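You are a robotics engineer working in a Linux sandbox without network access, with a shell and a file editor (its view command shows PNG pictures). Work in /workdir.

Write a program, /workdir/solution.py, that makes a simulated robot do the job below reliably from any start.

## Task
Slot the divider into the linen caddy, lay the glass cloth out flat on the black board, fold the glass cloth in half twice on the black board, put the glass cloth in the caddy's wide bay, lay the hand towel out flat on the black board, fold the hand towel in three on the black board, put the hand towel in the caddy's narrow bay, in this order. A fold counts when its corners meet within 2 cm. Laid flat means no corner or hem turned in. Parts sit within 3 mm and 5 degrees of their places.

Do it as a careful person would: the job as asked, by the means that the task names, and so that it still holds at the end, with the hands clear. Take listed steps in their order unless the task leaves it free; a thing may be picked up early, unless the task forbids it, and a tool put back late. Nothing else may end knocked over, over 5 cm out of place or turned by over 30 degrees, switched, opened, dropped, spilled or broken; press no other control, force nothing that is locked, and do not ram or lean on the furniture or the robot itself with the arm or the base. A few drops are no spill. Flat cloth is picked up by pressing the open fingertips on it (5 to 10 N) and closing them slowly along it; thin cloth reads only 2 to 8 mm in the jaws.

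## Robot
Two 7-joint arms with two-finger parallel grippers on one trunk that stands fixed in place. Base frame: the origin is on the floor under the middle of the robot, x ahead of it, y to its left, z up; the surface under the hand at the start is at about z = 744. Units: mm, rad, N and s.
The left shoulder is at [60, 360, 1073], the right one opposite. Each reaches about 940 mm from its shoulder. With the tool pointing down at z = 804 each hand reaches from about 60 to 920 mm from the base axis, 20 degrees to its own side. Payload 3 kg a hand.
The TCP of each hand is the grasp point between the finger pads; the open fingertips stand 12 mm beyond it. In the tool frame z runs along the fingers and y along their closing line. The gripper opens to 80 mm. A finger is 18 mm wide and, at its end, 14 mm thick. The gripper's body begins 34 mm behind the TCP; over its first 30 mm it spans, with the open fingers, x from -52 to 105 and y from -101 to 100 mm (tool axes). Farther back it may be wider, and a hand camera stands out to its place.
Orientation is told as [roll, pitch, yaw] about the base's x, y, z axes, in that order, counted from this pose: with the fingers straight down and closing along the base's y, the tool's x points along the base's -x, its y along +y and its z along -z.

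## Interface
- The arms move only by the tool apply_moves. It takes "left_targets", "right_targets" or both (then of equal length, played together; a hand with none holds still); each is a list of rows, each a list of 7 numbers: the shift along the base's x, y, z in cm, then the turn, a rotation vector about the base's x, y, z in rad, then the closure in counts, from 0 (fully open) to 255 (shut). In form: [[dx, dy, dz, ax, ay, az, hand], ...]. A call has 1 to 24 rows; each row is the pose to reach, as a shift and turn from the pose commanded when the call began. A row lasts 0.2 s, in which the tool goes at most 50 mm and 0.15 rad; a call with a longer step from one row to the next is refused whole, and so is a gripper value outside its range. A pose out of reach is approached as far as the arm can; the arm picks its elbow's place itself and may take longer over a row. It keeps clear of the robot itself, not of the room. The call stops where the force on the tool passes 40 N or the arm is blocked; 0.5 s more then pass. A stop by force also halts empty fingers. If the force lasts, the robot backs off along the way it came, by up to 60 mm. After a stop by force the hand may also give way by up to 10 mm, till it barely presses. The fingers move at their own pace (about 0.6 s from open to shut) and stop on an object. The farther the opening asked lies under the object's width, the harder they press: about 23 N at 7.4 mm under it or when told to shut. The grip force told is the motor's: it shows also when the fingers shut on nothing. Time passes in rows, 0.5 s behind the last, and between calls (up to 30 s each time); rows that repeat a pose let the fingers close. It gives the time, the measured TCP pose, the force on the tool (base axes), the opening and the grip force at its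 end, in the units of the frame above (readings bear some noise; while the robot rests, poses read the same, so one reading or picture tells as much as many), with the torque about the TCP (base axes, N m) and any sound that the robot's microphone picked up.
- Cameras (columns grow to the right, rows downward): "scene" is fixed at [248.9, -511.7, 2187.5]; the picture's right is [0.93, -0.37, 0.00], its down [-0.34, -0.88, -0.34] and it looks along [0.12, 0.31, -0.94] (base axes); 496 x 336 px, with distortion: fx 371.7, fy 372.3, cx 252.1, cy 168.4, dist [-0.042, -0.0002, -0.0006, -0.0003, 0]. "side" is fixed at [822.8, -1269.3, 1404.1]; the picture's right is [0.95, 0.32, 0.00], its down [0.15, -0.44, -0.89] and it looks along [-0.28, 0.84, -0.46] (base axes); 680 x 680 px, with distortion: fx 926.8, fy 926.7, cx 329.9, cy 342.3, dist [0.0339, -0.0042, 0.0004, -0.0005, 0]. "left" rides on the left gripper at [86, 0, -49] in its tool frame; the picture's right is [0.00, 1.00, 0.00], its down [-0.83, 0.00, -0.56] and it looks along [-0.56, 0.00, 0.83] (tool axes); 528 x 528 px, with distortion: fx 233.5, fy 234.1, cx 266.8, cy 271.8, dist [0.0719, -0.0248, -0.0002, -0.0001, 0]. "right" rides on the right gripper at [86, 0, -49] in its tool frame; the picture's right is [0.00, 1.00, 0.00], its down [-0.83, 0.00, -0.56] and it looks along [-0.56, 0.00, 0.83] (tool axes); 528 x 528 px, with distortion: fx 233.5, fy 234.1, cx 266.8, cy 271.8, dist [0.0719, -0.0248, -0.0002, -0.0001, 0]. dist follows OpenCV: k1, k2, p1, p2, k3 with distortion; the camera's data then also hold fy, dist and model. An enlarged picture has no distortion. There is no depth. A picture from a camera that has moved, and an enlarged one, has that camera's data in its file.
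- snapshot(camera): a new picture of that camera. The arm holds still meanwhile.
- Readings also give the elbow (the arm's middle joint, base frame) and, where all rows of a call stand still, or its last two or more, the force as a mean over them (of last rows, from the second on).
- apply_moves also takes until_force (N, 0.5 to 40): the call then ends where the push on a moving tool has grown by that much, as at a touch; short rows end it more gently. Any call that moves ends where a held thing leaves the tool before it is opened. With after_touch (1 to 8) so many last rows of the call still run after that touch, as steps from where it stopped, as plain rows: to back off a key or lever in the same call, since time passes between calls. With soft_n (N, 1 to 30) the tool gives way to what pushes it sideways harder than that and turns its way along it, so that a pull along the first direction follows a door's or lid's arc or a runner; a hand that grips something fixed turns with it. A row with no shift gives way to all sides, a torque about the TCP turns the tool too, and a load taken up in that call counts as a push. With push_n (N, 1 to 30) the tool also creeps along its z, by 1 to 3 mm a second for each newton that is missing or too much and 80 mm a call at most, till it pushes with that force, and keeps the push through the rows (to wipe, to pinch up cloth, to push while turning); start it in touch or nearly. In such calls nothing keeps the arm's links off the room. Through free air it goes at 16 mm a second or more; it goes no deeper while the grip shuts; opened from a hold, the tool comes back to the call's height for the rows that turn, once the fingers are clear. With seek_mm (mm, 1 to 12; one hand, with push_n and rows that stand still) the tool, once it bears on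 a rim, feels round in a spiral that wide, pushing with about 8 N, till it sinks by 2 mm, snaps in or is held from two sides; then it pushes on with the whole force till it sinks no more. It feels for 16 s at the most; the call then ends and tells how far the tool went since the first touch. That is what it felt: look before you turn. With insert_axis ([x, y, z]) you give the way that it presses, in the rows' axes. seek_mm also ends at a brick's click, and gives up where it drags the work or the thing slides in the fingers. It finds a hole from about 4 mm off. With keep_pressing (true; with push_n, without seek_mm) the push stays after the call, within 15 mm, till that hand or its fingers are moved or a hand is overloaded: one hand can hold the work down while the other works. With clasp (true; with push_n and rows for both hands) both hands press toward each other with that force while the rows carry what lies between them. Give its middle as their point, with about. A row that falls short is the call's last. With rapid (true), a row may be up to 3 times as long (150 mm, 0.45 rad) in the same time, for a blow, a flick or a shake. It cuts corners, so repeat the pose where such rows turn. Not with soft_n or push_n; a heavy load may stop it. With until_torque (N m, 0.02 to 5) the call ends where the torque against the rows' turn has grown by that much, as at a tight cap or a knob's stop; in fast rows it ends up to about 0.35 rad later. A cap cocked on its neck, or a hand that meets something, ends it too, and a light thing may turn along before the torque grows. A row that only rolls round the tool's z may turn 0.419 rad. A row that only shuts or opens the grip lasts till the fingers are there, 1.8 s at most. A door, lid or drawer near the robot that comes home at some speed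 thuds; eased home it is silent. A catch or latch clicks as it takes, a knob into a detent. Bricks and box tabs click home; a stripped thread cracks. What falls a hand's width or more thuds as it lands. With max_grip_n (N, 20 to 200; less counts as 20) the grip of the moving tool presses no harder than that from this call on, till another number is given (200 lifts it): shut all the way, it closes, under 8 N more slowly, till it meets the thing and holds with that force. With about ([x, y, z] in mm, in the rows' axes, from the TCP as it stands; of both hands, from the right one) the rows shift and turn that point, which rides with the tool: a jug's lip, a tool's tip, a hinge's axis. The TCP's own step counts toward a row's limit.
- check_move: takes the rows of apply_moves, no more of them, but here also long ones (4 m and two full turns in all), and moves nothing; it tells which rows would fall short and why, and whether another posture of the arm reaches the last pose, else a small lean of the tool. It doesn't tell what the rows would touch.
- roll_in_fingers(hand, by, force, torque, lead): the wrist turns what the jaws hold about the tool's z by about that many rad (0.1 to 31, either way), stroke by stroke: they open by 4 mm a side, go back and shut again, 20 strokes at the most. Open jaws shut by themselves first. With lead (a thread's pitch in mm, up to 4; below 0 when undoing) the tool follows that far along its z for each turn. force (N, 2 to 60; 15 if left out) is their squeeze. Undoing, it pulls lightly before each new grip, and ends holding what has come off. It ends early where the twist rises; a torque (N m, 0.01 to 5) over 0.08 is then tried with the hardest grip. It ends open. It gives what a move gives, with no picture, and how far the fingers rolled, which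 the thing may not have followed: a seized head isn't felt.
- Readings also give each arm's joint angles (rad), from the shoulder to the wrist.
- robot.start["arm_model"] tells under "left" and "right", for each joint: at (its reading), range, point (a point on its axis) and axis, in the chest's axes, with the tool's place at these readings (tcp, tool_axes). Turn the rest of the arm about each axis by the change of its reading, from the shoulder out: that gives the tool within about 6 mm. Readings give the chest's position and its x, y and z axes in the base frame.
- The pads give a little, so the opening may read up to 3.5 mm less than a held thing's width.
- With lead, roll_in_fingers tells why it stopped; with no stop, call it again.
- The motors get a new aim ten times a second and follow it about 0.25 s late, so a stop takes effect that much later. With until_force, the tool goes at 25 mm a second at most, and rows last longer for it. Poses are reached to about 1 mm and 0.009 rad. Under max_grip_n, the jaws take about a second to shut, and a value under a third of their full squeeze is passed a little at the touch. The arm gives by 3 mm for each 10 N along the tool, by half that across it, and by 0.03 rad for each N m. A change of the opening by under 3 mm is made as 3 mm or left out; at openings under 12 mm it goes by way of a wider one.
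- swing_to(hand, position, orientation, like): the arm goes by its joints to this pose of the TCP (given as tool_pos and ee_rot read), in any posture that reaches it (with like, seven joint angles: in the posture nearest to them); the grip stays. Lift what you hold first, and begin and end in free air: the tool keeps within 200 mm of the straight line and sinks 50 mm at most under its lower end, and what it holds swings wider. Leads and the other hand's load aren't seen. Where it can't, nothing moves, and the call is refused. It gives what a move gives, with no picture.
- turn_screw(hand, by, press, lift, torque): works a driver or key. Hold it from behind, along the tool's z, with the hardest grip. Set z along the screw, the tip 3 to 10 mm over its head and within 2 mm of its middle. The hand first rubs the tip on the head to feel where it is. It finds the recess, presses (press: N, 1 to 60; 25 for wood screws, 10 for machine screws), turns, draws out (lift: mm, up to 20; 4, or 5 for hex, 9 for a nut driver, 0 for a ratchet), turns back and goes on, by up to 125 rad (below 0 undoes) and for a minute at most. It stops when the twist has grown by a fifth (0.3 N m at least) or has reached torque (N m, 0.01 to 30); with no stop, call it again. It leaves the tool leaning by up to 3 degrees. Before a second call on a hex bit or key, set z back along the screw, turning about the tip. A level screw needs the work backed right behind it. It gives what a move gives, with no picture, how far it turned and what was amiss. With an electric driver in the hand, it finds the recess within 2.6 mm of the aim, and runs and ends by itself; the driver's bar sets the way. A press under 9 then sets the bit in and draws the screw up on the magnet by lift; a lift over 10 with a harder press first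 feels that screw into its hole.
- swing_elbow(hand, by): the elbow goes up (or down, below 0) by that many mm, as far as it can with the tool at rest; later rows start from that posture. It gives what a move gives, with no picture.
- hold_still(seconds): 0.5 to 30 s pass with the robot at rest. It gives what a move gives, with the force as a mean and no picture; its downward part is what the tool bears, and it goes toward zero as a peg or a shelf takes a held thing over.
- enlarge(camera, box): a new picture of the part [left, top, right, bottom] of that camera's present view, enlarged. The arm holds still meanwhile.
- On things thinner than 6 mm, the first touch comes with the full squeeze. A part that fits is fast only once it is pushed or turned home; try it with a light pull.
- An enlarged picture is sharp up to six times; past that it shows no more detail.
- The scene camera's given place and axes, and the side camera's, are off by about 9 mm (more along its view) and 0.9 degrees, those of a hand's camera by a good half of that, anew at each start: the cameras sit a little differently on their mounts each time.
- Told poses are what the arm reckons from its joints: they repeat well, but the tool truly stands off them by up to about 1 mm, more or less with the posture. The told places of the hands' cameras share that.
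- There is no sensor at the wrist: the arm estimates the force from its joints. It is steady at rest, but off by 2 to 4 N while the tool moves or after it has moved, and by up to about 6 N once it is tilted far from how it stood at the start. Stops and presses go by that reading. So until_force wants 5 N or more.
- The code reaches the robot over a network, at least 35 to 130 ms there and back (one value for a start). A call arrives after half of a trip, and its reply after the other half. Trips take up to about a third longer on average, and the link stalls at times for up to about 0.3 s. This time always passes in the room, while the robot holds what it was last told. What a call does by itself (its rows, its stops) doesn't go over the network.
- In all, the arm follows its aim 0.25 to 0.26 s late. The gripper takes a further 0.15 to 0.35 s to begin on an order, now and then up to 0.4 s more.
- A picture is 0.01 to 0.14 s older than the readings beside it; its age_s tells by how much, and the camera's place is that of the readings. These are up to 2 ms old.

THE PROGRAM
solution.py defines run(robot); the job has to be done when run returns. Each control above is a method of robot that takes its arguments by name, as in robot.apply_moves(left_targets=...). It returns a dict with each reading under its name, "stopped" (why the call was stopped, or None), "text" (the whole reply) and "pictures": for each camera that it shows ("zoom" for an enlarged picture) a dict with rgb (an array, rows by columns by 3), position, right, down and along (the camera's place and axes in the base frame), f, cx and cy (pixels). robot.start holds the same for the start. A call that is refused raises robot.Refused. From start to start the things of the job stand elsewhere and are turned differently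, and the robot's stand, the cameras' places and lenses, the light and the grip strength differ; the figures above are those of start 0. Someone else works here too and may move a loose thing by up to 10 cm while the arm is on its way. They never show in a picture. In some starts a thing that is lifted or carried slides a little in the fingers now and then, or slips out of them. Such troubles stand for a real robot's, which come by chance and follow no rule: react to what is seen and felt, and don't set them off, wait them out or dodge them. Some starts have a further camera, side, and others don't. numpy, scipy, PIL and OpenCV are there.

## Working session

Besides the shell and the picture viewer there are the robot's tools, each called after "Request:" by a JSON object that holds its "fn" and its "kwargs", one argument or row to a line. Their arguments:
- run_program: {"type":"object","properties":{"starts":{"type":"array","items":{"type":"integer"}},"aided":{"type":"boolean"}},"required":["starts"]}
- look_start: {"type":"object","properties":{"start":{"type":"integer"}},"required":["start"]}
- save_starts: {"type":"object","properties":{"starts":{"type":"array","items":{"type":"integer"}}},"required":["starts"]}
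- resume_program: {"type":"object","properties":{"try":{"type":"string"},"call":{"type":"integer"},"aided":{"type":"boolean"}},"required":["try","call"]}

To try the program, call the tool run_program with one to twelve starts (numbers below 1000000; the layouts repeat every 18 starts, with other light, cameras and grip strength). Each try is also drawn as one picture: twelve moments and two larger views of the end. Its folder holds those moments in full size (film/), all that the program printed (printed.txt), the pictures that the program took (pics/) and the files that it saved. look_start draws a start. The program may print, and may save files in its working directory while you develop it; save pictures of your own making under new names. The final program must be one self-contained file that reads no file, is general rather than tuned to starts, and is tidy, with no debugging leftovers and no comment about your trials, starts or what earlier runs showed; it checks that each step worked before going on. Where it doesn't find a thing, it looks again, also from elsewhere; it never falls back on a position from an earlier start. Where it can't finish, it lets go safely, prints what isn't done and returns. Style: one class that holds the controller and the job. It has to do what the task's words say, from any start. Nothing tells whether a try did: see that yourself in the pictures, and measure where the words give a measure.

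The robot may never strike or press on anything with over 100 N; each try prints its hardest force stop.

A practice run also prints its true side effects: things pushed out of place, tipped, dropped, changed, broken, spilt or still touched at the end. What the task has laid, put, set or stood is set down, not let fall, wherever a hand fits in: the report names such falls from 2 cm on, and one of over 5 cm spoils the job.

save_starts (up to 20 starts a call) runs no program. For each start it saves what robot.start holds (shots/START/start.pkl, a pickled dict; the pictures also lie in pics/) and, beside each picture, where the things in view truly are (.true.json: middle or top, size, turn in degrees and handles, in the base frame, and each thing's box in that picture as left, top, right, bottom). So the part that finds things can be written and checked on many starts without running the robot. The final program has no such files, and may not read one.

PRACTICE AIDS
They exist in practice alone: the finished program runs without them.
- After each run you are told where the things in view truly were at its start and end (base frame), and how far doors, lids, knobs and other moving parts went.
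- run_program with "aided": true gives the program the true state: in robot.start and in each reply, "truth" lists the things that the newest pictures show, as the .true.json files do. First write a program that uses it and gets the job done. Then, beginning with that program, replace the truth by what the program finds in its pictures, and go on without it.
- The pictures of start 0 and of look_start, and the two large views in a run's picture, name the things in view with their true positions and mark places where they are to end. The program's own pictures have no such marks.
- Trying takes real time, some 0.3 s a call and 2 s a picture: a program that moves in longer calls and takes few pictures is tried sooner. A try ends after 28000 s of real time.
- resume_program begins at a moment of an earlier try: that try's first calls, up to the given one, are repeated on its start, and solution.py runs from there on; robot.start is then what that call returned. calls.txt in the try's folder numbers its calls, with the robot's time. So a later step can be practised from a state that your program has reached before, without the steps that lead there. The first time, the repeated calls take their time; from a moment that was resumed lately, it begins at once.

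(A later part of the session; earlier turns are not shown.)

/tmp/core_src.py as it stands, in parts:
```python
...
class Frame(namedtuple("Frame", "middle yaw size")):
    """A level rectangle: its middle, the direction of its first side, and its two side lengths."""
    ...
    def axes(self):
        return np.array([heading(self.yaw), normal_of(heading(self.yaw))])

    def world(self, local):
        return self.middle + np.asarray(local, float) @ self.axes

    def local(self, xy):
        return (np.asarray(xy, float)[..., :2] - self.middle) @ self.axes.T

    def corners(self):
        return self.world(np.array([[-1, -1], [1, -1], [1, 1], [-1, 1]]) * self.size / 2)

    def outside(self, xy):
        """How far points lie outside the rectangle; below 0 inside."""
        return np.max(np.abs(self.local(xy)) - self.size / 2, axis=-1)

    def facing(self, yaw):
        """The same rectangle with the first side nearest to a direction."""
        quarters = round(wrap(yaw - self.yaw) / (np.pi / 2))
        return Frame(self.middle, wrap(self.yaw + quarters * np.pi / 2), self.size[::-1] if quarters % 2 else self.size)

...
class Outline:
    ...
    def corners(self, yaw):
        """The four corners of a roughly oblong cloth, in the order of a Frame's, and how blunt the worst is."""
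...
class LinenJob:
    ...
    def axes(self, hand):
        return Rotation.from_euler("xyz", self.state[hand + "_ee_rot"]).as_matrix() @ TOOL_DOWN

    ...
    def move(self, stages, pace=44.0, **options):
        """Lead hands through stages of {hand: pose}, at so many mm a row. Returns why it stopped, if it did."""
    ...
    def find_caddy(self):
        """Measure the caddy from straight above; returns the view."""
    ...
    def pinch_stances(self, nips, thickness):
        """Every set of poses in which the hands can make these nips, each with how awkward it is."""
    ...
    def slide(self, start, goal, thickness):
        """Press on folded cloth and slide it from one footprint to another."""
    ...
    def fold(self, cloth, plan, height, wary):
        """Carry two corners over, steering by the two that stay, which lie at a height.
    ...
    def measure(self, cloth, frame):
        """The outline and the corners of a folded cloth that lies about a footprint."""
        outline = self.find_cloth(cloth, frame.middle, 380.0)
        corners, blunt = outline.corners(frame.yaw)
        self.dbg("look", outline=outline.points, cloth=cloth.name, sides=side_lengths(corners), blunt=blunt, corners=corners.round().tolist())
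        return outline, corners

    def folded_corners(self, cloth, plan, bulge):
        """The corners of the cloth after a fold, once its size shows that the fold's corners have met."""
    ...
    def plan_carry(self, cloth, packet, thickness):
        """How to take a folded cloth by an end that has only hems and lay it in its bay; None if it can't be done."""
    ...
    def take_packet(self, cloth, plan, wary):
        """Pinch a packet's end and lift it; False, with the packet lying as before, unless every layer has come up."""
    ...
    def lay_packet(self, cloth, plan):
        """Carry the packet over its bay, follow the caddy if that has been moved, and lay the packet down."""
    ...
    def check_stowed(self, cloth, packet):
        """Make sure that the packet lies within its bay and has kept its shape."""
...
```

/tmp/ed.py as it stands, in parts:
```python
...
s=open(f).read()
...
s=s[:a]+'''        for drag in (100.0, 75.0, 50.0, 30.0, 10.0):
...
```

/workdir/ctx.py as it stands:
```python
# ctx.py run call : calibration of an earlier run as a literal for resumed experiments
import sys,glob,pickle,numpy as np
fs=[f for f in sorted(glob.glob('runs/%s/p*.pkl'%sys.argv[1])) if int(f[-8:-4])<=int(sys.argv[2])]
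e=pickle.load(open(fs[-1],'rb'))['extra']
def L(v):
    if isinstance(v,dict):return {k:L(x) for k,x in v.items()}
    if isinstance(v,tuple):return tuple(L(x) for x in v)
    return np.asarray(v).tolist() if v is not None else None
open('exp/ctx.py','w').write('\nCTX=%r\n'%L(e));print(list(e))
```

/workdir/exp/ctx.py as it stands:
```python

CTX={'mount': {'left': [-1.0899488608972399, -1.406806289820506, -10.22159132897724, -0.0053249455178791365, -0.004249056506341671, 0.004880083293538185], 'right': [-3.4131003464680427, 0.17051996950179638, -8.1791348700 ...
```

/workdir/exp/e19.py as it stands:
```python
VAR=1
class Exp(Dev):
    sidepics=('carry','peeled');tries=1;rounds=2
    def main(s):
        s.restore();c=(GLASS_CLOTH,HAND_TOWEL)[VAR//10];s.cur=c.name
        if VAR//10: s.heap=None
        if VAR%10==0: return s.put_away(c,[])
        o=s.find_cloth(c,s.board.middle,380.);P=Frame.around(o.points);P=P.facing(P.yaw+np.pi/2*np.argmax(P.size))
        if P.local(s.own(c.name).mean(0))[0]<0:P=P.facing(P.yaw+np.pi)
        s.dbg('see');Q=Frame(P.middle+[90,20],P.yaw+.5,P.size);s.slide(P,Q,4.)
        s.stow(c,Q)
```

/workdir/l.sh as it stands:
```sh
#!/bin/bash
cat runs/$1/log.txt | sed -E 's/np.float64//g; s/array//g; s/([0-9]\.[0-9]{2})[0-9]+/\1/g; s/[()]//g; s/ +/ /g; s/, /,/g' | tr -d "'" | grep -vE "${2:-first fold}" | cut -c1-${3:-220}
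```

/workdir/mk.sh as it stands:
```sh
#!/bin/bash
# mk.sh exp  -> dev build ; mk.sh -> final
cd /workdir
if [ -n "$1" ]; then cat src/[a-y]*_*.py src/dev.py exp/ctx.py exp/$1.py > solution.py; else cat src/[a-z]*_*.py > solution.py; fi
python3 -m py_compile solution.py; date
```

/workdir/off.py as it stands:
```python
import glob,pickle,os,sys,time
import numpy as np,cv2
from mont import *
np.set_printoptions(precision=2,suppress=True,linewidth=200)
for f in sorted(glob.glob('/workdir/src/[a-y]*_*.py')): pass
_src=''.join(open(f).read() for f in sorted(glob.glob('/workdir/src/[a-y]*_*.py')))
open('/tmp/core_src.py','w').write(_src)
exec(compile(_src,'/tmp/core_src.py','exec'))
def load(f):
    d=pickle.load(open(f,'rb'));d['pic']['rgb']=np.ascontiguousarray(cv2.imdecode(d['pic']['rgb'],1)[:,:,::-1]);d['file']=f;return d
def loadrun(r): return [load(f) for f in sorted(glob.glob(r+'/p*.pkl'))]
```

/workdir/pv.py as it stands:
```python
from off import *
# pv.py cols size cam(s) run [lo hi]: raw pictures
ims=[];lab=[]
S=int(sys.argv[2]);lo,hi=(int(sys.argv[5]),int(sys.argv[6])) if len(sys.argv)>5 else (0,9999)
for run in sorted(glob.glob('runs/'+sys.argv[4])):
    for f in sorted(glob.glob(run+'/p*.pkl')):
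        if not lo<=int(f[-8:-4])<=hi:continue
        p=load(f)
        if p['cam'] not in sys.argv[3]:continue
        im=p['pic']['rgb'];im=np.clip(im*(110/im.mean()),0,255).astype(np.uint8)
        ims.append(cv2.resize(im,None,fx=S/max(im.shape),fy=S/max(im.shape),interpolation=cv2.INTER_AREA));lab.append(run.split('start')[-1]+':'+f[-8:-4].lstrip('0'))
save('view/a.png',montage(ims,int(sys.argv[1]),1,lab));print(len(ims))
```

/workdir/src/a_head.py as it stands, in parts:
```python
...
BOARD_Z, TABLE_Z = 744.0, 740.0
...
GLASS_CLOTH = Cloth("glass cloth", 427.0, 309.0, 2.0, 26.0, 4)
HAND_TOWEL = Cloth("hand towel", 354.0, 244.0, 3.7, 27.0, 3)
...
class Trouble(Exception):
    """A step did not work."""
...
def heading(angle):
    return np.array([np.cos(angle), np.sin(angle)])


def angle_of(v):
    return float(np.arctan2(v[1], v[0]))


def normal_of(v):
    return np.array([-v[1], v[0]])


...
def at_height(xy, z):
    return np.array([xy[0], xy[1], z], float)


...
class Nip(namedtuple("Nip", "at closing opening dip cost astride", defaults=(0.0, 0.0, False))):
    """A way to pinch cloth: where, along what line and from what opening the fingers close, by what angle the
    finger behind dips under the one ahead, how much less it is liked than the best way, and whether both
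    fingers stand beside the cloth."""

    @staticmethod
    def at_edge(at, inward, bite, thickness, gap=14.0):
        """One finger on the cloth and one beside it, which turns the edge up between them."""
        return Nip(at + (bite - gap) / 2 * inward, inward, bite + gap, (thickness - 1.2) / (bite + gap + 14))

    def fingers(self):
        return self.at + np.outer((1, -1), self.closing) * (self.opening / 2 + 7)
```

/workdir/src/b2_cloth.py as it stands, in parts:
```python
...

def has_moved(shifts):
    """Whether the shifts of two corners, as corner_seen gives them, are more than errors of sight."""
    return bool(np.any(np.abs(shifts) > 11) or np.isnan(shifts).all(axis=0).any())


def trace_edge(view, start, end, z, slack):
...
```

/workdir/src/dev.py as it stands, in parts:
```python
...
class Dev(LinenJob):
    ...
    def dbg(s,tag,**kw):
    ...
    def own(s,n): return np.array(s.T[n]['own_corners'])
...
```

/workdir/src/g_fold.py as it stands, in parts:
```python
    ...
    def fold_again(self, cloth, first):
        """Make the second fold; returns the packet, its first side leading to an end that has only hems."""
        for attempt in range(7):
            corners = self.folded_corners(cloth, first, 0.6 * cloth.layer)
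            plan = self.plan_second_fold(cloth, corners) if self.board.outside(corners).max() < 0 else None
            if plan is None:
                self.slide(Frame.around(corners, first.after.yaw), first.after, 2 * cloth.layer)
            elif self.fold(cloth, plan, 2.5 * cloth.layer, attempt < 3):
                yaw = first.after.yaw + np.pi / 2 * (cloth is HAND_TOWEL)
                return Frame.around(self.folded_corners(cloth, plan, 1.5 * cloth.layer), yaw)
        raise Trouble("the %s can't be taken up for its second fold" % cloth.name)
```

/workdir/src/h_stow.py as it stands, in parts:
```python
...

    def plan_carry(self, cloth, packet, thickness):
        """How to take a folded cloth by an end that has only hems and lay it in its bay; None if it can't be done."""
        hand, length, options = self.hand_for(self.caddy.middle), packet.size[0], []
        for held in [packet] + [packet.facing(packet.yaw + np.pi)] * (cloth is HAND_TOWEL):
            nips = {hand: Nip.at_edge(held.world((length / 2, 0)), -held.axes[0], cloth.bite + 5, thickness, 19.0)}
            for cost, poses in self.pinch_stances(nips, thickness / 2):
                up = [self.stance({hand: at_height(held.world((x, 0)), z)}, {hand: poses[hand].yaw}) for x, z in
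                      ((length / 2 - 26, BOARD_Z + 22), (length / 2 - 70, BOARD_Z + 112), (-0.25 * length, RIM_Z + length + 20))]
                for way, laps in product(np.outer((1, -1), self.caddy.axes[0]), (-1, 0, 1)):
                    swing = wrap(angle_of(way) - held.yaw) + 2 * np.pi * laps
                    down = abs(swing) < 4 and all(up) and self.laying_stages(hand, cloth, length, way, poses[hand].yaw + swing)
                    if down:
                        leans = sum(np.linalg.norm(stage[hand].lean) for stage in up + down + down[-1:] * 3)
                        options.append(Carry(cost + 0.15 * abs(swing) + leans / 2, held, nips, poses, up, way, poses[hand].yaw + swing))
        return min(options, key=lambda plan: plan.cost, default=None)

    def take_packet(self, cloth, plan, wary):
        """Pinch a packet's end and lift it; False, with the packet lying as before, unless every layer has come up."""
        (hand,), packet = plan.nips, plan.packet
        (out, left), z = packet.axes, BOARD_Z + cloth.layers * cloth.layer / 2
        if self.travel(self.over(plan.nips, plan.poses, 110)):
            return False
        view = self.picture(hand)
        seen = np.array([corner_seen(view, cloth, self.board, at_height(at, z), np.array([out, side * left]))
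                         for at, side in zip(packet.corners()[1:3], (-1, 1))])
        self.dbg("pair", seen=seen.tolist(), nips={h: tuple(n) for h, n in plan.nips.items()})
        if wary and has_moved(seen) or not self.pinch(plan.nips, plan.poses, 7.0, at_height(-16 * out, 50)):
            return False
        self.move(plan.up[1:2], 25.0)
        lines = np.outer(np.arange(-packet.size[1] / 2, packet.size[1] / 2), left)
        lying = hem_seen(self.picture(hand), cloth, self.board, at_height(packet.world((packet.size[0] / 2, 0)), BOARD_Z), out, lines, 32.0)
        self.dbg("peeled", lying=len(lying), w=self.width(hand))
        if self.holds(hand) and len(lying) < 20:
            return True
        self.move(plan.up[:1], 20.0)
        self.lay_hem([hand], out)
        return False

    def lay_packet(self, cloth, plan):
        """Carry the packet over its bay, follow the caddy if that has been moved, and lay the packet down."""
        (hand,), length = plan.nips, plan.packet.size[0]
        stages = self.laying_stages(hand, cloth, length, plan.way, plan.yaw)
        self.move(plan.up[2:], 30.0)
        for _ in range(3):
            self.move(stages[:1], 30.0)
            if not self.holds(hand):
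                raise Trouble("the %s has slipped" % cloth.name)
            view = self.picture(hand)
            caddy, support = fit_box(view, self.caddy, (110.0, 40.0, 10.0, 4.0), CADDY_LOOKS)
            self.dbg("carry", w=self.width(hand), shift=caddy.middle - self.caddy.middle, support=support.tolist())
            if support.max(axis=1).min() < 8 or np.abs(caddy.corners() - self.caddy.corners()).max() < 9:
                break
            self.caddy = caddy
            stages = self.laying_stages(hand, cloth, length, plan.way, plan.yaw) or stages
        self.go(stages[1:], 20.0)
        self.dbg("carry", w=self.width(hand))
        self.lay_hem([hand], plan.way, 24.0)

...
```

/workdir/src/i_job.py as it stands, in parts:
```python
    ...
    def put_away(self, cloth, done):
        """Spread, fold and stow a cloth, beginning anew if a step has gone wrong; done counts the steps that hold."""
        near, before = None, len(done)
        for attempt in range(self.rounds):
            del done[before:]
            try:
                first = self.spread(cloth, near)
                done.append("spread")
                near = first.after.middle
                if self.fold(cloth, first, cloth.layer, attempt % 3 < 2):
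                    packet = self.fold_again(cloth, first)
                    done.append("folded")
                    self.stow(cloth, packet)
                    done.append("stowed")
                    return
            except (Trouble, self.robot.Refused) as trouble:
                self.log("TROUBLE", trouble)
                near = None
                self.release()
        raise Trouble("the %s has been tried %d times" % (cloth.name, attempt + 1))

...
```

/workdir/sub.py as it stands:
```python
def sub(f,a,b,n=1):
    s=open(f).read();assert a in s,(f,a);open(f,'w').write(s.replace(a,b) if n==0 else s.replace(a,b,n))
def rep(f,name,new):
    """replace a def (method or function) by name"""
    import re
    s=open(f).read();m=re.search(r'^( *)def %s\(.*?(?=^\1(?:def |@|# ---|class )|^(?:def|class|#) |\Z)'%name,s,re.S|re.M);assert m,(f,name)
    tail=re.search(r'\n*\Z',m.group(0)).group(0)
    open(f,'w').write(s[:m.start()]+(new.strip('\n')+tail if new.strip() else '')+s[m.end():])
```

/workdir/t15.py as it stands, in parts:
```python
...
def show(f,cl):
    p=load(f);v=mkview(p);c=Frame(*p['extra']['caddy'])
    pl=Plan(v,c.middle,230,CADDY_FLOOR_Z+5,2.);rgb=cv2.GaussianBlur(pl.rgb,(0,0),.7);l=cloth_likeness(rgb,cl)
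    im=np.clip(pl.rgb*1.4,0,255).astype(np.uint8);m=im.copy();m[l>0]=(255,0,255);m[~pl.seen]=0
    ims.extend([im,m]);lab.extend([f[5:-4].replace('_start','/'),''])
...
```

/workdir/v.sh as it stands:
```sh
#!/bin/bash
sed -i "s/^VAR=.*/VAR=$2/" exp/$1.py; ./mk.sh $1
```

View /workdir/view/a.png

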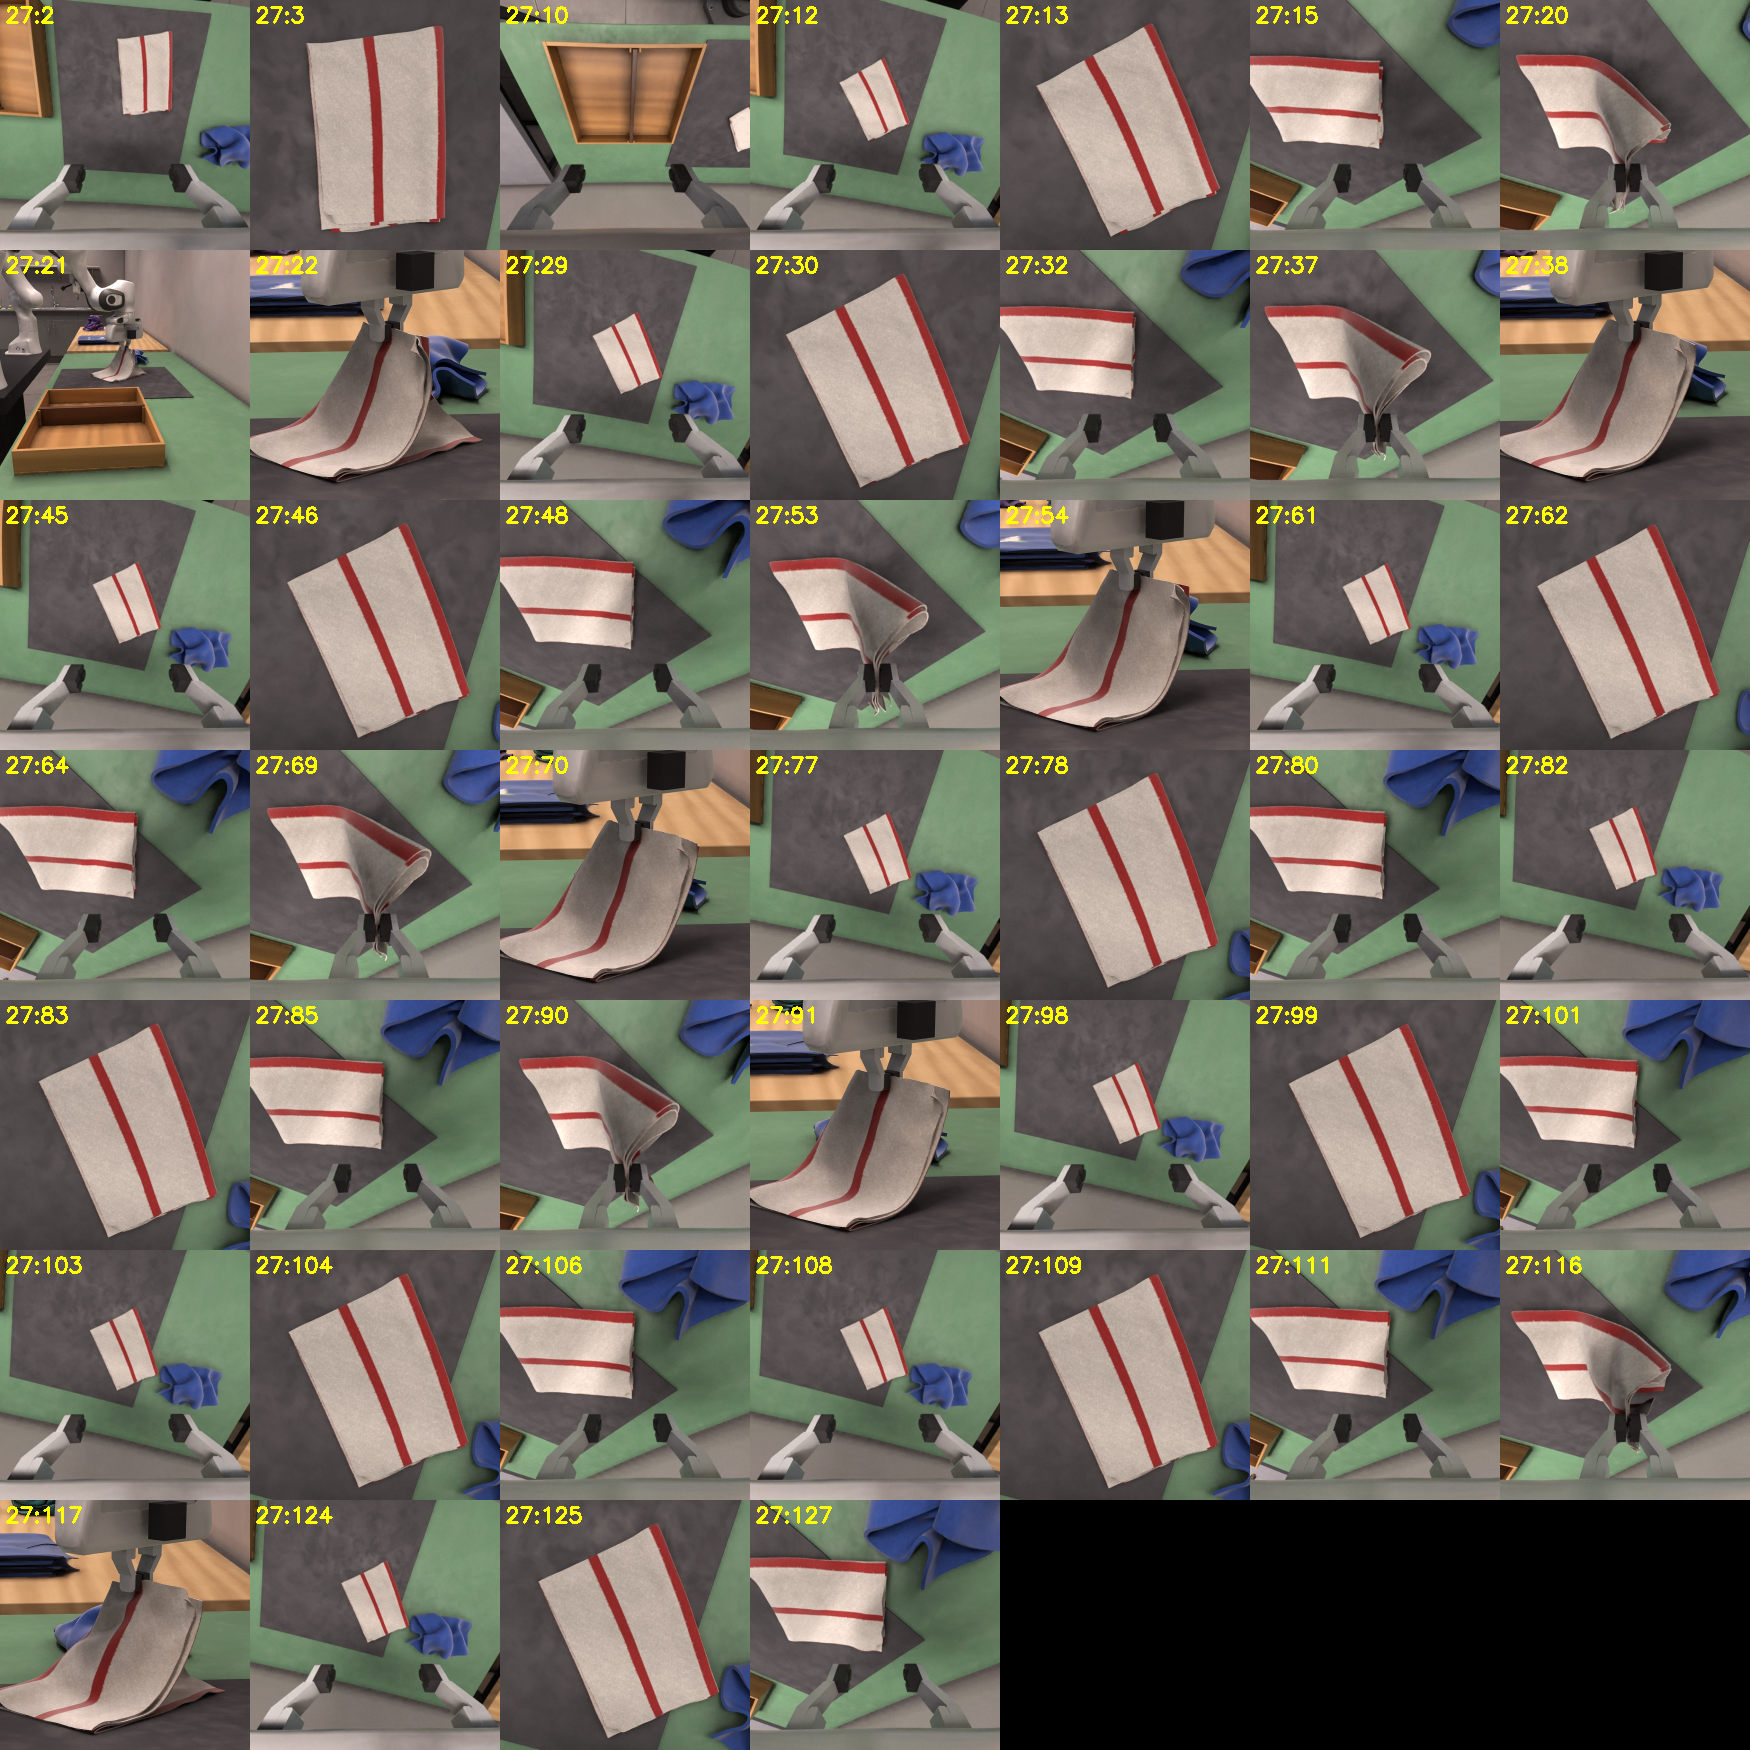

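```bash
cd /workdir && cat > /tmp/p.py <<'EOF'
from sub import *
A,B,C,D,E,F,G,H,I=['src/'+n+'.py' for n in 'a_head b2_cloth c_motion d_look e_pinch f_spread g_fold h_stow i_job'.split()]
sub(A,'''    @staticmethod
    def around(''','''    @staticmethod
    def through(corners):
        """The rectangle that comes nearest to four corners, given in the order of its own."""
        first, second = np.array([[-1, 1, 1, -1], [-1, -1, 1, 1]]) @ corners / 2
        return Frame(corners.mean(axis=0), angle_of(first - normal_of(second)), np.linalg.norm([first, second], axis=1))

    @staticmethod
    def around(''')
rep(B,'has_moved','''
def has_moved(shifts):
    """Whether the shifts of a hem's two corners, as corner_seen gives them, are more than errors of sight."""
    return bool(np.any(np.abs(shifts[:, 0]) > 14) or not np.any(np.abs(shifts) < 10, axis=0).all())
''')
sub(G,"self.slide(Frame.around(corners, first.after.yaw), first.after,","self.slide(Frame.through(corners), first.after,")
sub(G,'''                yaw = first.after.yaw + np.pi / 2 * (cloth is HAND_TOWEL)
                return Frame.around(self.folded_corners(cloth, plan, 1.5 * cloth.layer), yaw)''','''                packet = Frame.through(self.folded_corners(cloth, plan, 1.5 * cloth.layer))
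                packet = packet.facing(first.after.yaw + np.pi / 2 * (cloth is HAND_TOWEL))
                return packet, np.sign(packet.axes[1] @ plan.arch.way)''')
sub(G,'''"""Make the second fold; returns the packet, its first side leading to an end that has only hems."""''','''"""Make the second fold.

        Returns the packet, its first side leading to an end that has only hems, and the side on which it opens.
        """''')
sub(I,"packet = self.fold_again","packet, side = self.fold_again");sub(I,"self.stow(cloth, packet)","self.stow(cloth, packet, side)")
sub(H,'''    def plan_carry(self, cloth, packet, thickness):
        """How to take a folded cloth by an end that has only hems and lay it in its bay; None if it can't be done."""''','''    def plan_carry(self, cloth, packet, side, thickness):
        """How to take a folded cloth by an end that has only hems and lay it in its bay; None if it can't be done.

        The camera is kept on the side on which the glass cloth opens, where a layer that stays behind would show.
        """''')
sub(H,"cloth.bite + 5, thickness, 19.0)}\n            for cost, poses in self.pinch_stances(nips, thickness / 2):\n","cloth.bite + 2, thickness, 21.0)}\n            for cost, poses in self.pinch_stances(nips, thickness / 2):\n                if cloth is GLASS_CLOTH and side * held.axes[1] @ heading(poses[hand].yaw) < 0:\n                    continue\n")
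sub(H,"((length / 2 - 26, BOARD_Z + 22),","((length / 2 - 34, BOARD_Z + 22),")
sub(H,'''at_height(-16 * out, 50)):
            return False
        self.move(plan.up[1:2], 25.0)
''','''at_height(-22 * out, 48)):
            return False
''')
sub(H,"packet.world((packet.size[0] / 2, 0)), BOARD_Z), out, lines, 32.0)","packet.world((packet.size[0] / 2 + 20, 0)), BOARD_Z), out, lines, 22.0)")
sub(H,"self.move(plan.up[2:], 30.0)","self.move(plan.up[1:], 30.0)")
rep(H,'stow','''
    def bring_within_reach(self, cloth, packet, side):
        """Slide a packet toward the caddy, and turn it as little as will let it be carried."""
        middle, thickness = self.board.world(np.clip(self.board.local(self.caddy.middle), (0, -70), 70)), cloth.layers * cloth.layer
        goals = (Frame(middle, packet.yaw + swing, packet.size) for swing in sorted(np.arange(-4, 5) * 0.4, key=abs))
        goal = next((g for g in goals if all(self.plan_carry(cloth, g._replace(yaw=g.yaw + play), side, thickness)
                                             for play in (-0.12, 0.12))), None)
        if goal is None:
            raise Trouble("the caddy stands out of reach")
        self.slide(packet, goal, thickness / 2)
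        return goal

    def stow(self, cloth, packet, side):
        """Put a folded cloth into its bay; how thick its end is taken to be changes from one try to the next."""
        size = packet.size
        self.find_caddy()
        for attempt, loft in enumerate((1.2, 1.1, 1.3, 1.0) * 3):
            packet = Frame.through(self.measure(cloth, packet)[1])
            if np.abs(packet.size - size).max() > 18:
                raise Trouble("the %s has come apart" % cloth.name)
            plan = self.plan_carry(cloth, packet, side, loft * cloth.layers * cloth.layer)
            if plan is None or self.board.outside(packet.corners()).max() > -5:
                packet = self.bring_within_reach(cloth, packet, side)
            elif self.take_packet(cloth, plan, attempt % 3 < 2):
                self.lay_packet(cloth, plan)
                return self.check_stowed(cloth, packet)
        raise Trouble("the folded %s can't be taken up whole" % cloth.name)
''')
sub('exp/e19.py',"s.dbg('see');Q=Frame(P.middle+[90,20],P.yaw+.5,P.size);s.slide(P,Q,4.)\n        s.stow(c,Q)","s.stow(c,P,np.sign(P.local(s.own(c.name).mean(0))[1]))")
EOF
PYTHONPATH=. python3 /tmp/p.py; ./v.sh e19 1
```

```text
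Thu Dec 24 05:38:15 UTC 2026Traceback (most recent call last):
  File "/tmp/p.py", line 3, in <module>
    sub(A,'''    @staticmethod
    ~~~^^^^^^^^^^^^^^^^^^^^^^^
        def around(''','''    @staticmethod
        ^^^^^^^^^^^^^^^^^^^^^^^^^^^^^^^^^^^
    ...<5 lines>...
        @staticmethod
        ^^^^^^^^^^^^^
        def around(''')
        ^^^^^^^^^^^^^^^
  File "/workdir/sub.py", line 2, in sub
    s=open(f).read();assert a in s,(f,a);open(f,'w').write(s.replace(a,b) if n==0 else s.replace(a,b,n))
                            ^^^^^^
AssertionError: ('src/a_head.py', '    @staticmethod\n    def around(')
```

Request:
{"fn": "resume_program", "kwargs": {
  "try": "029_start27",
  "call": 185,
  "aided": true
}}

```text
start 27: the program ran to its end; ended at 448 s after 134 calls; force stops 0; side effects: none; picture: runs/041_start27/film.png
truly, at the start (base frame, mm): divider middle [741.0, -730.0, 766.0], turned 18.0 degrees; glass cloth middle [471.0, 39.0, 774.0], its own corners [[492.0, 18.0, 741.0], [493.0, -76.0, 757.0], [534.0, 0.0, 755.0], [405.0, 177.0, 741.0]], 16% lying open; black board top [575.0, -322.0, 744.0], turned -90.0 degrees; caddy's wide bay top [480.0, -836.0, 746.0], turned -90.0 degrees; hand towel middle [689.0, 56.0, 761.0], its own corners [[715.0, 52.0, 743.0], [744.0, -43.0, 765.0], [772.0, 33.0, 761.0], [710.0, 181.0, 746.0]], 31% lying open; caddy's narrow bay top [480.0, -651.0, 746.0], turned -90.0 degrees; linen caddy middle [480.0, -755.0, 767.0], turned -90.0 degrees
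truly, at the end (base frame, mm): divider middle [479.0, -733.0, 772.0], turned 90.0 degrees; glass cloth middle [657.0, -191.0, 748.0], its own corners [[782.0, -186.0, 745.0], [767.0, -192.0, 760.0], [787.0, -198.0, 754.0], [784.0, -193.0, 746.0]], 27% lying open; black board top [575.0, -322.0, 744.0], turned -90.0 degrees; caddy's wide bay top [478.0, -836.0, 746.0], turned -90.0 degrees; hand towel middle [689.0, 56.0, 761.0], its own corners [[715.0, 52.0, 743.0], [744.0, -43.0, 765.0], [772.0, 33.0, 761.0], [710.0, 181.0, 746.0]], 31% lying open; caddy's narrow bay top [478.0, -651.0, 746.0], turned -90.0 degrees
```

```bash
cd /workdir && cp exp/ctx.py exp/ctx27.txt; python3 ctx.py 022_start19 96; ./v.sh e19 10
```

```text
['mount', 'tint', 'table', 'board', 'caddy', 'slot', 'heap']
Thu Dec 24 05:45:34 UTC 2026
```

Request:
{"fn": "resume_program", "kwargs": {
  "try": "022_start19",
  "call": 96,
  "aided": true
}}

```text
start 19: the program ran to its end; ended at 174 s after 14 calls; force stops 1, the hardest at 40 N; side effects: none; picture: runs/042_start19/film.png
truly, at the start (base frame, mm): divider middle [819.0, -449.0, 766.0], turned -4.0 degrees; glass cloth middle [584.0, 359.0, 769.0], its own corners [[599.0, 344.0, 741.0], [591.0, 248.0, 748.0], [627.0, 354.0, 741.0], [517.0, 497.0, 741.0]], 17% lying open; black board top [675.0, -22.0, 744.0], turned -90.0 degrees; caddy's wide bay top [580.0, -536.0, 746.0], turned -90.0 degrees; hand towel middle [802.0, 304.0, 761.0], its own corners [[829.0, 296.0, 743.0], [851.0, 204.0, 771.0], [877.0, 267.0, 758.0], [822.0, 449.0, 749.0]], 32% lying open; caddy's narrow bay top [580.0, -351.0, 746.0], turned -90.0 degrees; linen caddy middle [580.0, -455.0, 767.0], turned -90.0 degrees
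truly, at the end (base frame, mm): divider middle [580.0, -432.0, 772.0], turned -90.0 degrees; glass cloth middle [584.0, 359.0, 769.0], its own corners [[599.0, 344.0, 741.0], [591.0, 248.0, 748.0], [627.0, 354.0, 741.0], [517.0, 497.0, 741.0]], 17% lying open; black board top [675.0, -22.0, 744.0], turned -90.0 degrees; caddy's wide bay top [580.0, -536.0, 746.0], turned -90.0 degrees; hand towel middle [609.0, 10.0, 747.0], its own corners [[435.0, 136.0, 752.0], [431.0, -110.0, 747.0], [784.0, -108.0, 753.0], [783.0, 125.0, 747.0]], 100% lying open; caddy's narrow bay top [579.0, -351.0, 746.0], turned -90.0 degrees; linen caddy middle [579.0, -455.0, 767.0], turned -90.0 degrees
```

```bash
cd /workdir && ./l.sh '04[12]*'; python3 pv.py 9 210 right,side,left '04[12]*'
```

```text
[3 305|4] DBG see {} [[610,-315,745],[587,-317,759],[607,-330,752],[610,-316,746]] 0.26
[7 312|15] slid [ 579.3 -245.8 748. ] [-3.1 -0.5 7.5]
[10 316|21] caddy Framemiddle=[ 478.2,-755.5],yaw=-0.00,size=[306.,374.] [[25,25],[20,20]]
[13 319|26] DBG look {sides: [216.7,163.8,229.3,158.3],blunt: 6.75} [[709,-232,745],[689,-245,759],[714,-247,752],[709,-233,746]] 0.26
[15 321|29] DBG pair {seen: [[-6.0,4.0],[-11.0,-3.0]]} [[709,-232,745],[689,-245,759],[714,-247,752],[709,-233,746]] 0.26
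[17 325|35] pinched [right,True,8.67,4.2,42.2,10.6]
[18 326|38] lifted [3.1]
[20 328|42] DBG peeled {lying: 103,w: 2.8} [[720,-227,745],[641,-277,848],[651,-290,856],[662,-270,858]] 0.23
[30 336|64] DBG look {sides: [218.6,163.4,228.4,158.2],blunt: 4.57} [[718,-227,745],[701,-237,760],[723,-242,754],[718,-230,746]] 0.27
[32 338|67] DBG pair {seen: [[-5.0,5.0],[-10.0,-2.0]]} [[718,-227,745],[701,-237,760],[723,-242,754],[718,-230,746]] 0.27
[34 342|74] pinched [right,True,9.90,4.2,41.7,12.2]
[35 343|78] lifted [3.8]
[37 345|89] DBG peeled {lying: 131,w: 3.8} [[680,-252,850],[654,-269,859],[670,-280,863],[675,-263,863]] 0.19
[46 354|128] DBG look {sides: [220.3,163.9,227.2,157.9],blunt: 5.78} [[733,-216,745],[719,-228,761],[739,-236,755],[735,-224,746]] 0.27
[48 357|133] DBG pair {seen: [[-8.5,5.5],[-9.0,-3.0]]} [[733,-216,745],[719,-228,761],[739,-236,755],[735,-224,746]] 0.27
[50 362|151] pinched [right,True,4.46,0.0,33.0,7.7]
[51 363|154] lifted [0.0]
[58 369|163] DBG look {sides: [219.3,166.1,226.5,157.4],blunt: 5.71} [[737,-216,745],[723,-226,760],[743,-234,753],[739,-224,745]] 0.27
[60 372|165] DBG pair {seen: [[-7.0,4.5],[-8.0,-2.0]]} [[737,-216,745],[723,-226,760],[743,-234,753],[739,-224,745]] 0.27
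[62 376|176] pinched [right,True,8.23,4.2,41.5,10.1]
[63 377|182] lifted [2.1]
[65 378|189] DBG peeled {lying: 117,w: 2.1} [[746,-211,745],[679,-256,846],[695,-267,851],[748,-218,746]] 0.24
[74 386|213] DBG look {sides: [219.1,162.8,227.7,157.6],blunt: 4.16} [[745,-211,746],[730,-220,761],[750,-227,756],[747,-218,745]] 0.27
[76 388|216] DBG pair {seen: [[-6.0,6.0],[-8.0,-3.0]]} [[745,-211,746],[730,-220,761],[750,-227,756],[747,-218,745]] 0.27
[78 393|225] pinched [right,True,8.27,3.8,42.2,7.2]
[79 394|229] lifted [3.8]
[81 395|234] DBG peeled {lying: 130,w: 3.8} [[706,-231,850],[685,-252,855],[703,-259,860],[713,-233,853]] 0.19
[90 403|256] DBG look {sides: [219.6,164.6,227.3,157.5],blunt: 4.58} [[758,-198,746],[745,-209,760],[764,-217,753],[761,-209,745]] 0.27
[92 405|258] DBG pair {seen: [[-8.0,3.5],[-9.0,-2.5]]} [[758,-198,746],[745,-209,760],[764,-217,753],[761,-209,745]] 0.27
[94 410|268] pinched [right,True,6.94,3.8,42.0,8.9]
[95 410|272] lifted [3.8]
[97 412|278] DBG peeled {lying: 128,w: 3.8} [[725,-205,849],[700,-240,858],[721,-245,862],[730,-206,848]] 0.19
[106 420|305] DBG look {sides: [217.7,162.7,227.4,157.5],blunt: 4.63} [[771,-183,747],[760,-197,761],[780,-204,756],[777,-195,745]] 0.27
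[108 422|307] DBG pair {seen: [[-6.0,6.5],[-8.0,-84.0]]} [[771,-183,747],[760,-197,761],[780,-204,756],[777,-195,745]] 0.27
[111 423|311] DBG look {sides: [218. ,162.2,227. ,157.3],blunt: 4.45} [[771,-183,747],[760,-197,761],[780,-204,756],[777,-195,745]] 0.27
[113 426|314] DBG pair {seen: [[-5.0,5.5],[-7.0,-83.0]]} [[771,-183,747],[760,-197,761],[780,-204,756],[777,-195,745]] 0.27
[116 427|318] DBG look {sides: [217.3,162.6,227.2,157.6],blunt: 4.48} [[771,-183,747],[760,-197,761],[780,-204,756],[777,-195,745]] 0.27
[118 429|320] DBG pair {seen: [[-5.0,5.0],[-7.0,-83.0]]} [[771,-183,747],[760,-197,761],[780,-204,756],[777,-195,745]] 0.27
[120 434|328] pinched [right,True,10.04,3.8,42.2,10.3]
[121 435|333] lifted [2.8]
[123 437|341] DBG peeled {lying: 104,w: 2.8} [[782,-183,745],[715,-225,854],[730,-236,854],[739,-219,848]] 0.23
[132 445|370] DBG look {sides: [219.2,161.8,226.5,158.5],blunt: 3.19} [[782,-186,745],[767,-192,760],[787,-198,754],[784,-193,746]] 0.27
[134 447|373] DBG pair {seen: [[-6.0,5.0],[-7.0,-84.0]]} [[782,-186,745],[767,-192,760],[787,-198,754],[784,-193,746]] 0.27
[134 447|373] EXC Traceback most recent call last:
 File "solution.py",line 1900,in run
 try: j.main
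 ~~~~~~^^
 File "solution.py",line 1921,in main
 s.stowc,Q
 ~~~~~~^^^^^
 File "solution.py",line 1794,in stow
 raise Trouble"the folded %s cant be taken up whole" % cloth.name
<run_path>.Trouble: the folded glass cloth cant be taken up whole

[134 447|373] END
[5 163|10] flat? [ 6.8 -8. 5.8 7.5] 0.36 4.89 4.58 1.02 -12.88
[5 163|10] DBG look {} [[435,136,752],[431,-110,747],[784,-108,753],[783,125,747]] 1.0
[8 166|15] DBG fold hover {seen: [[-3.0,74.0],[-4.0,-2.0]]} [[435,136,752],[431,-110,747],[784,-108,753],[783,125,747]] 1.0
[11 169|21] flat? [ 6.2 -10.3 4.1 6.6] -0.05 4.07 5.84 1.02 -13.00
[11 169|21] DBG look {} [[435,136,752],[431,-110,747],[784,-108,753],[783,125,747]] 1.0
[14 173|28] DBG fold hover {seen: [[-2.0,77.0],[-3.0,1.0]]} [[435,136,752],[431,-110,747],[784,-108,753],[783,125,747]] 1.0
[14 173|28] EXC Traceback most recent call last:
 File "solution.py",line 1900,in run
 try: j.main
 ~~~~~~^^
 File "solution.py",line 1917,in main
 if VAR%10==0: return s.put_awayc,[]
 ~~~~~~~~~~^^^^^^
 File "solution.py",line 1881,in put_away
 def put_aways,c,d: s.cur=c.name;return super.put_awayc,d
 ~~~~~~~~~~~~~~~~^^^^^
 File "solution.py",line 1824,in put_away
 raise Trouble"the %s has been tried %d times" % cloth.name,attempt + 1
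<run_path>.Trouble: the hand towel has been tried 2 times

[14 173|28] END
54
```

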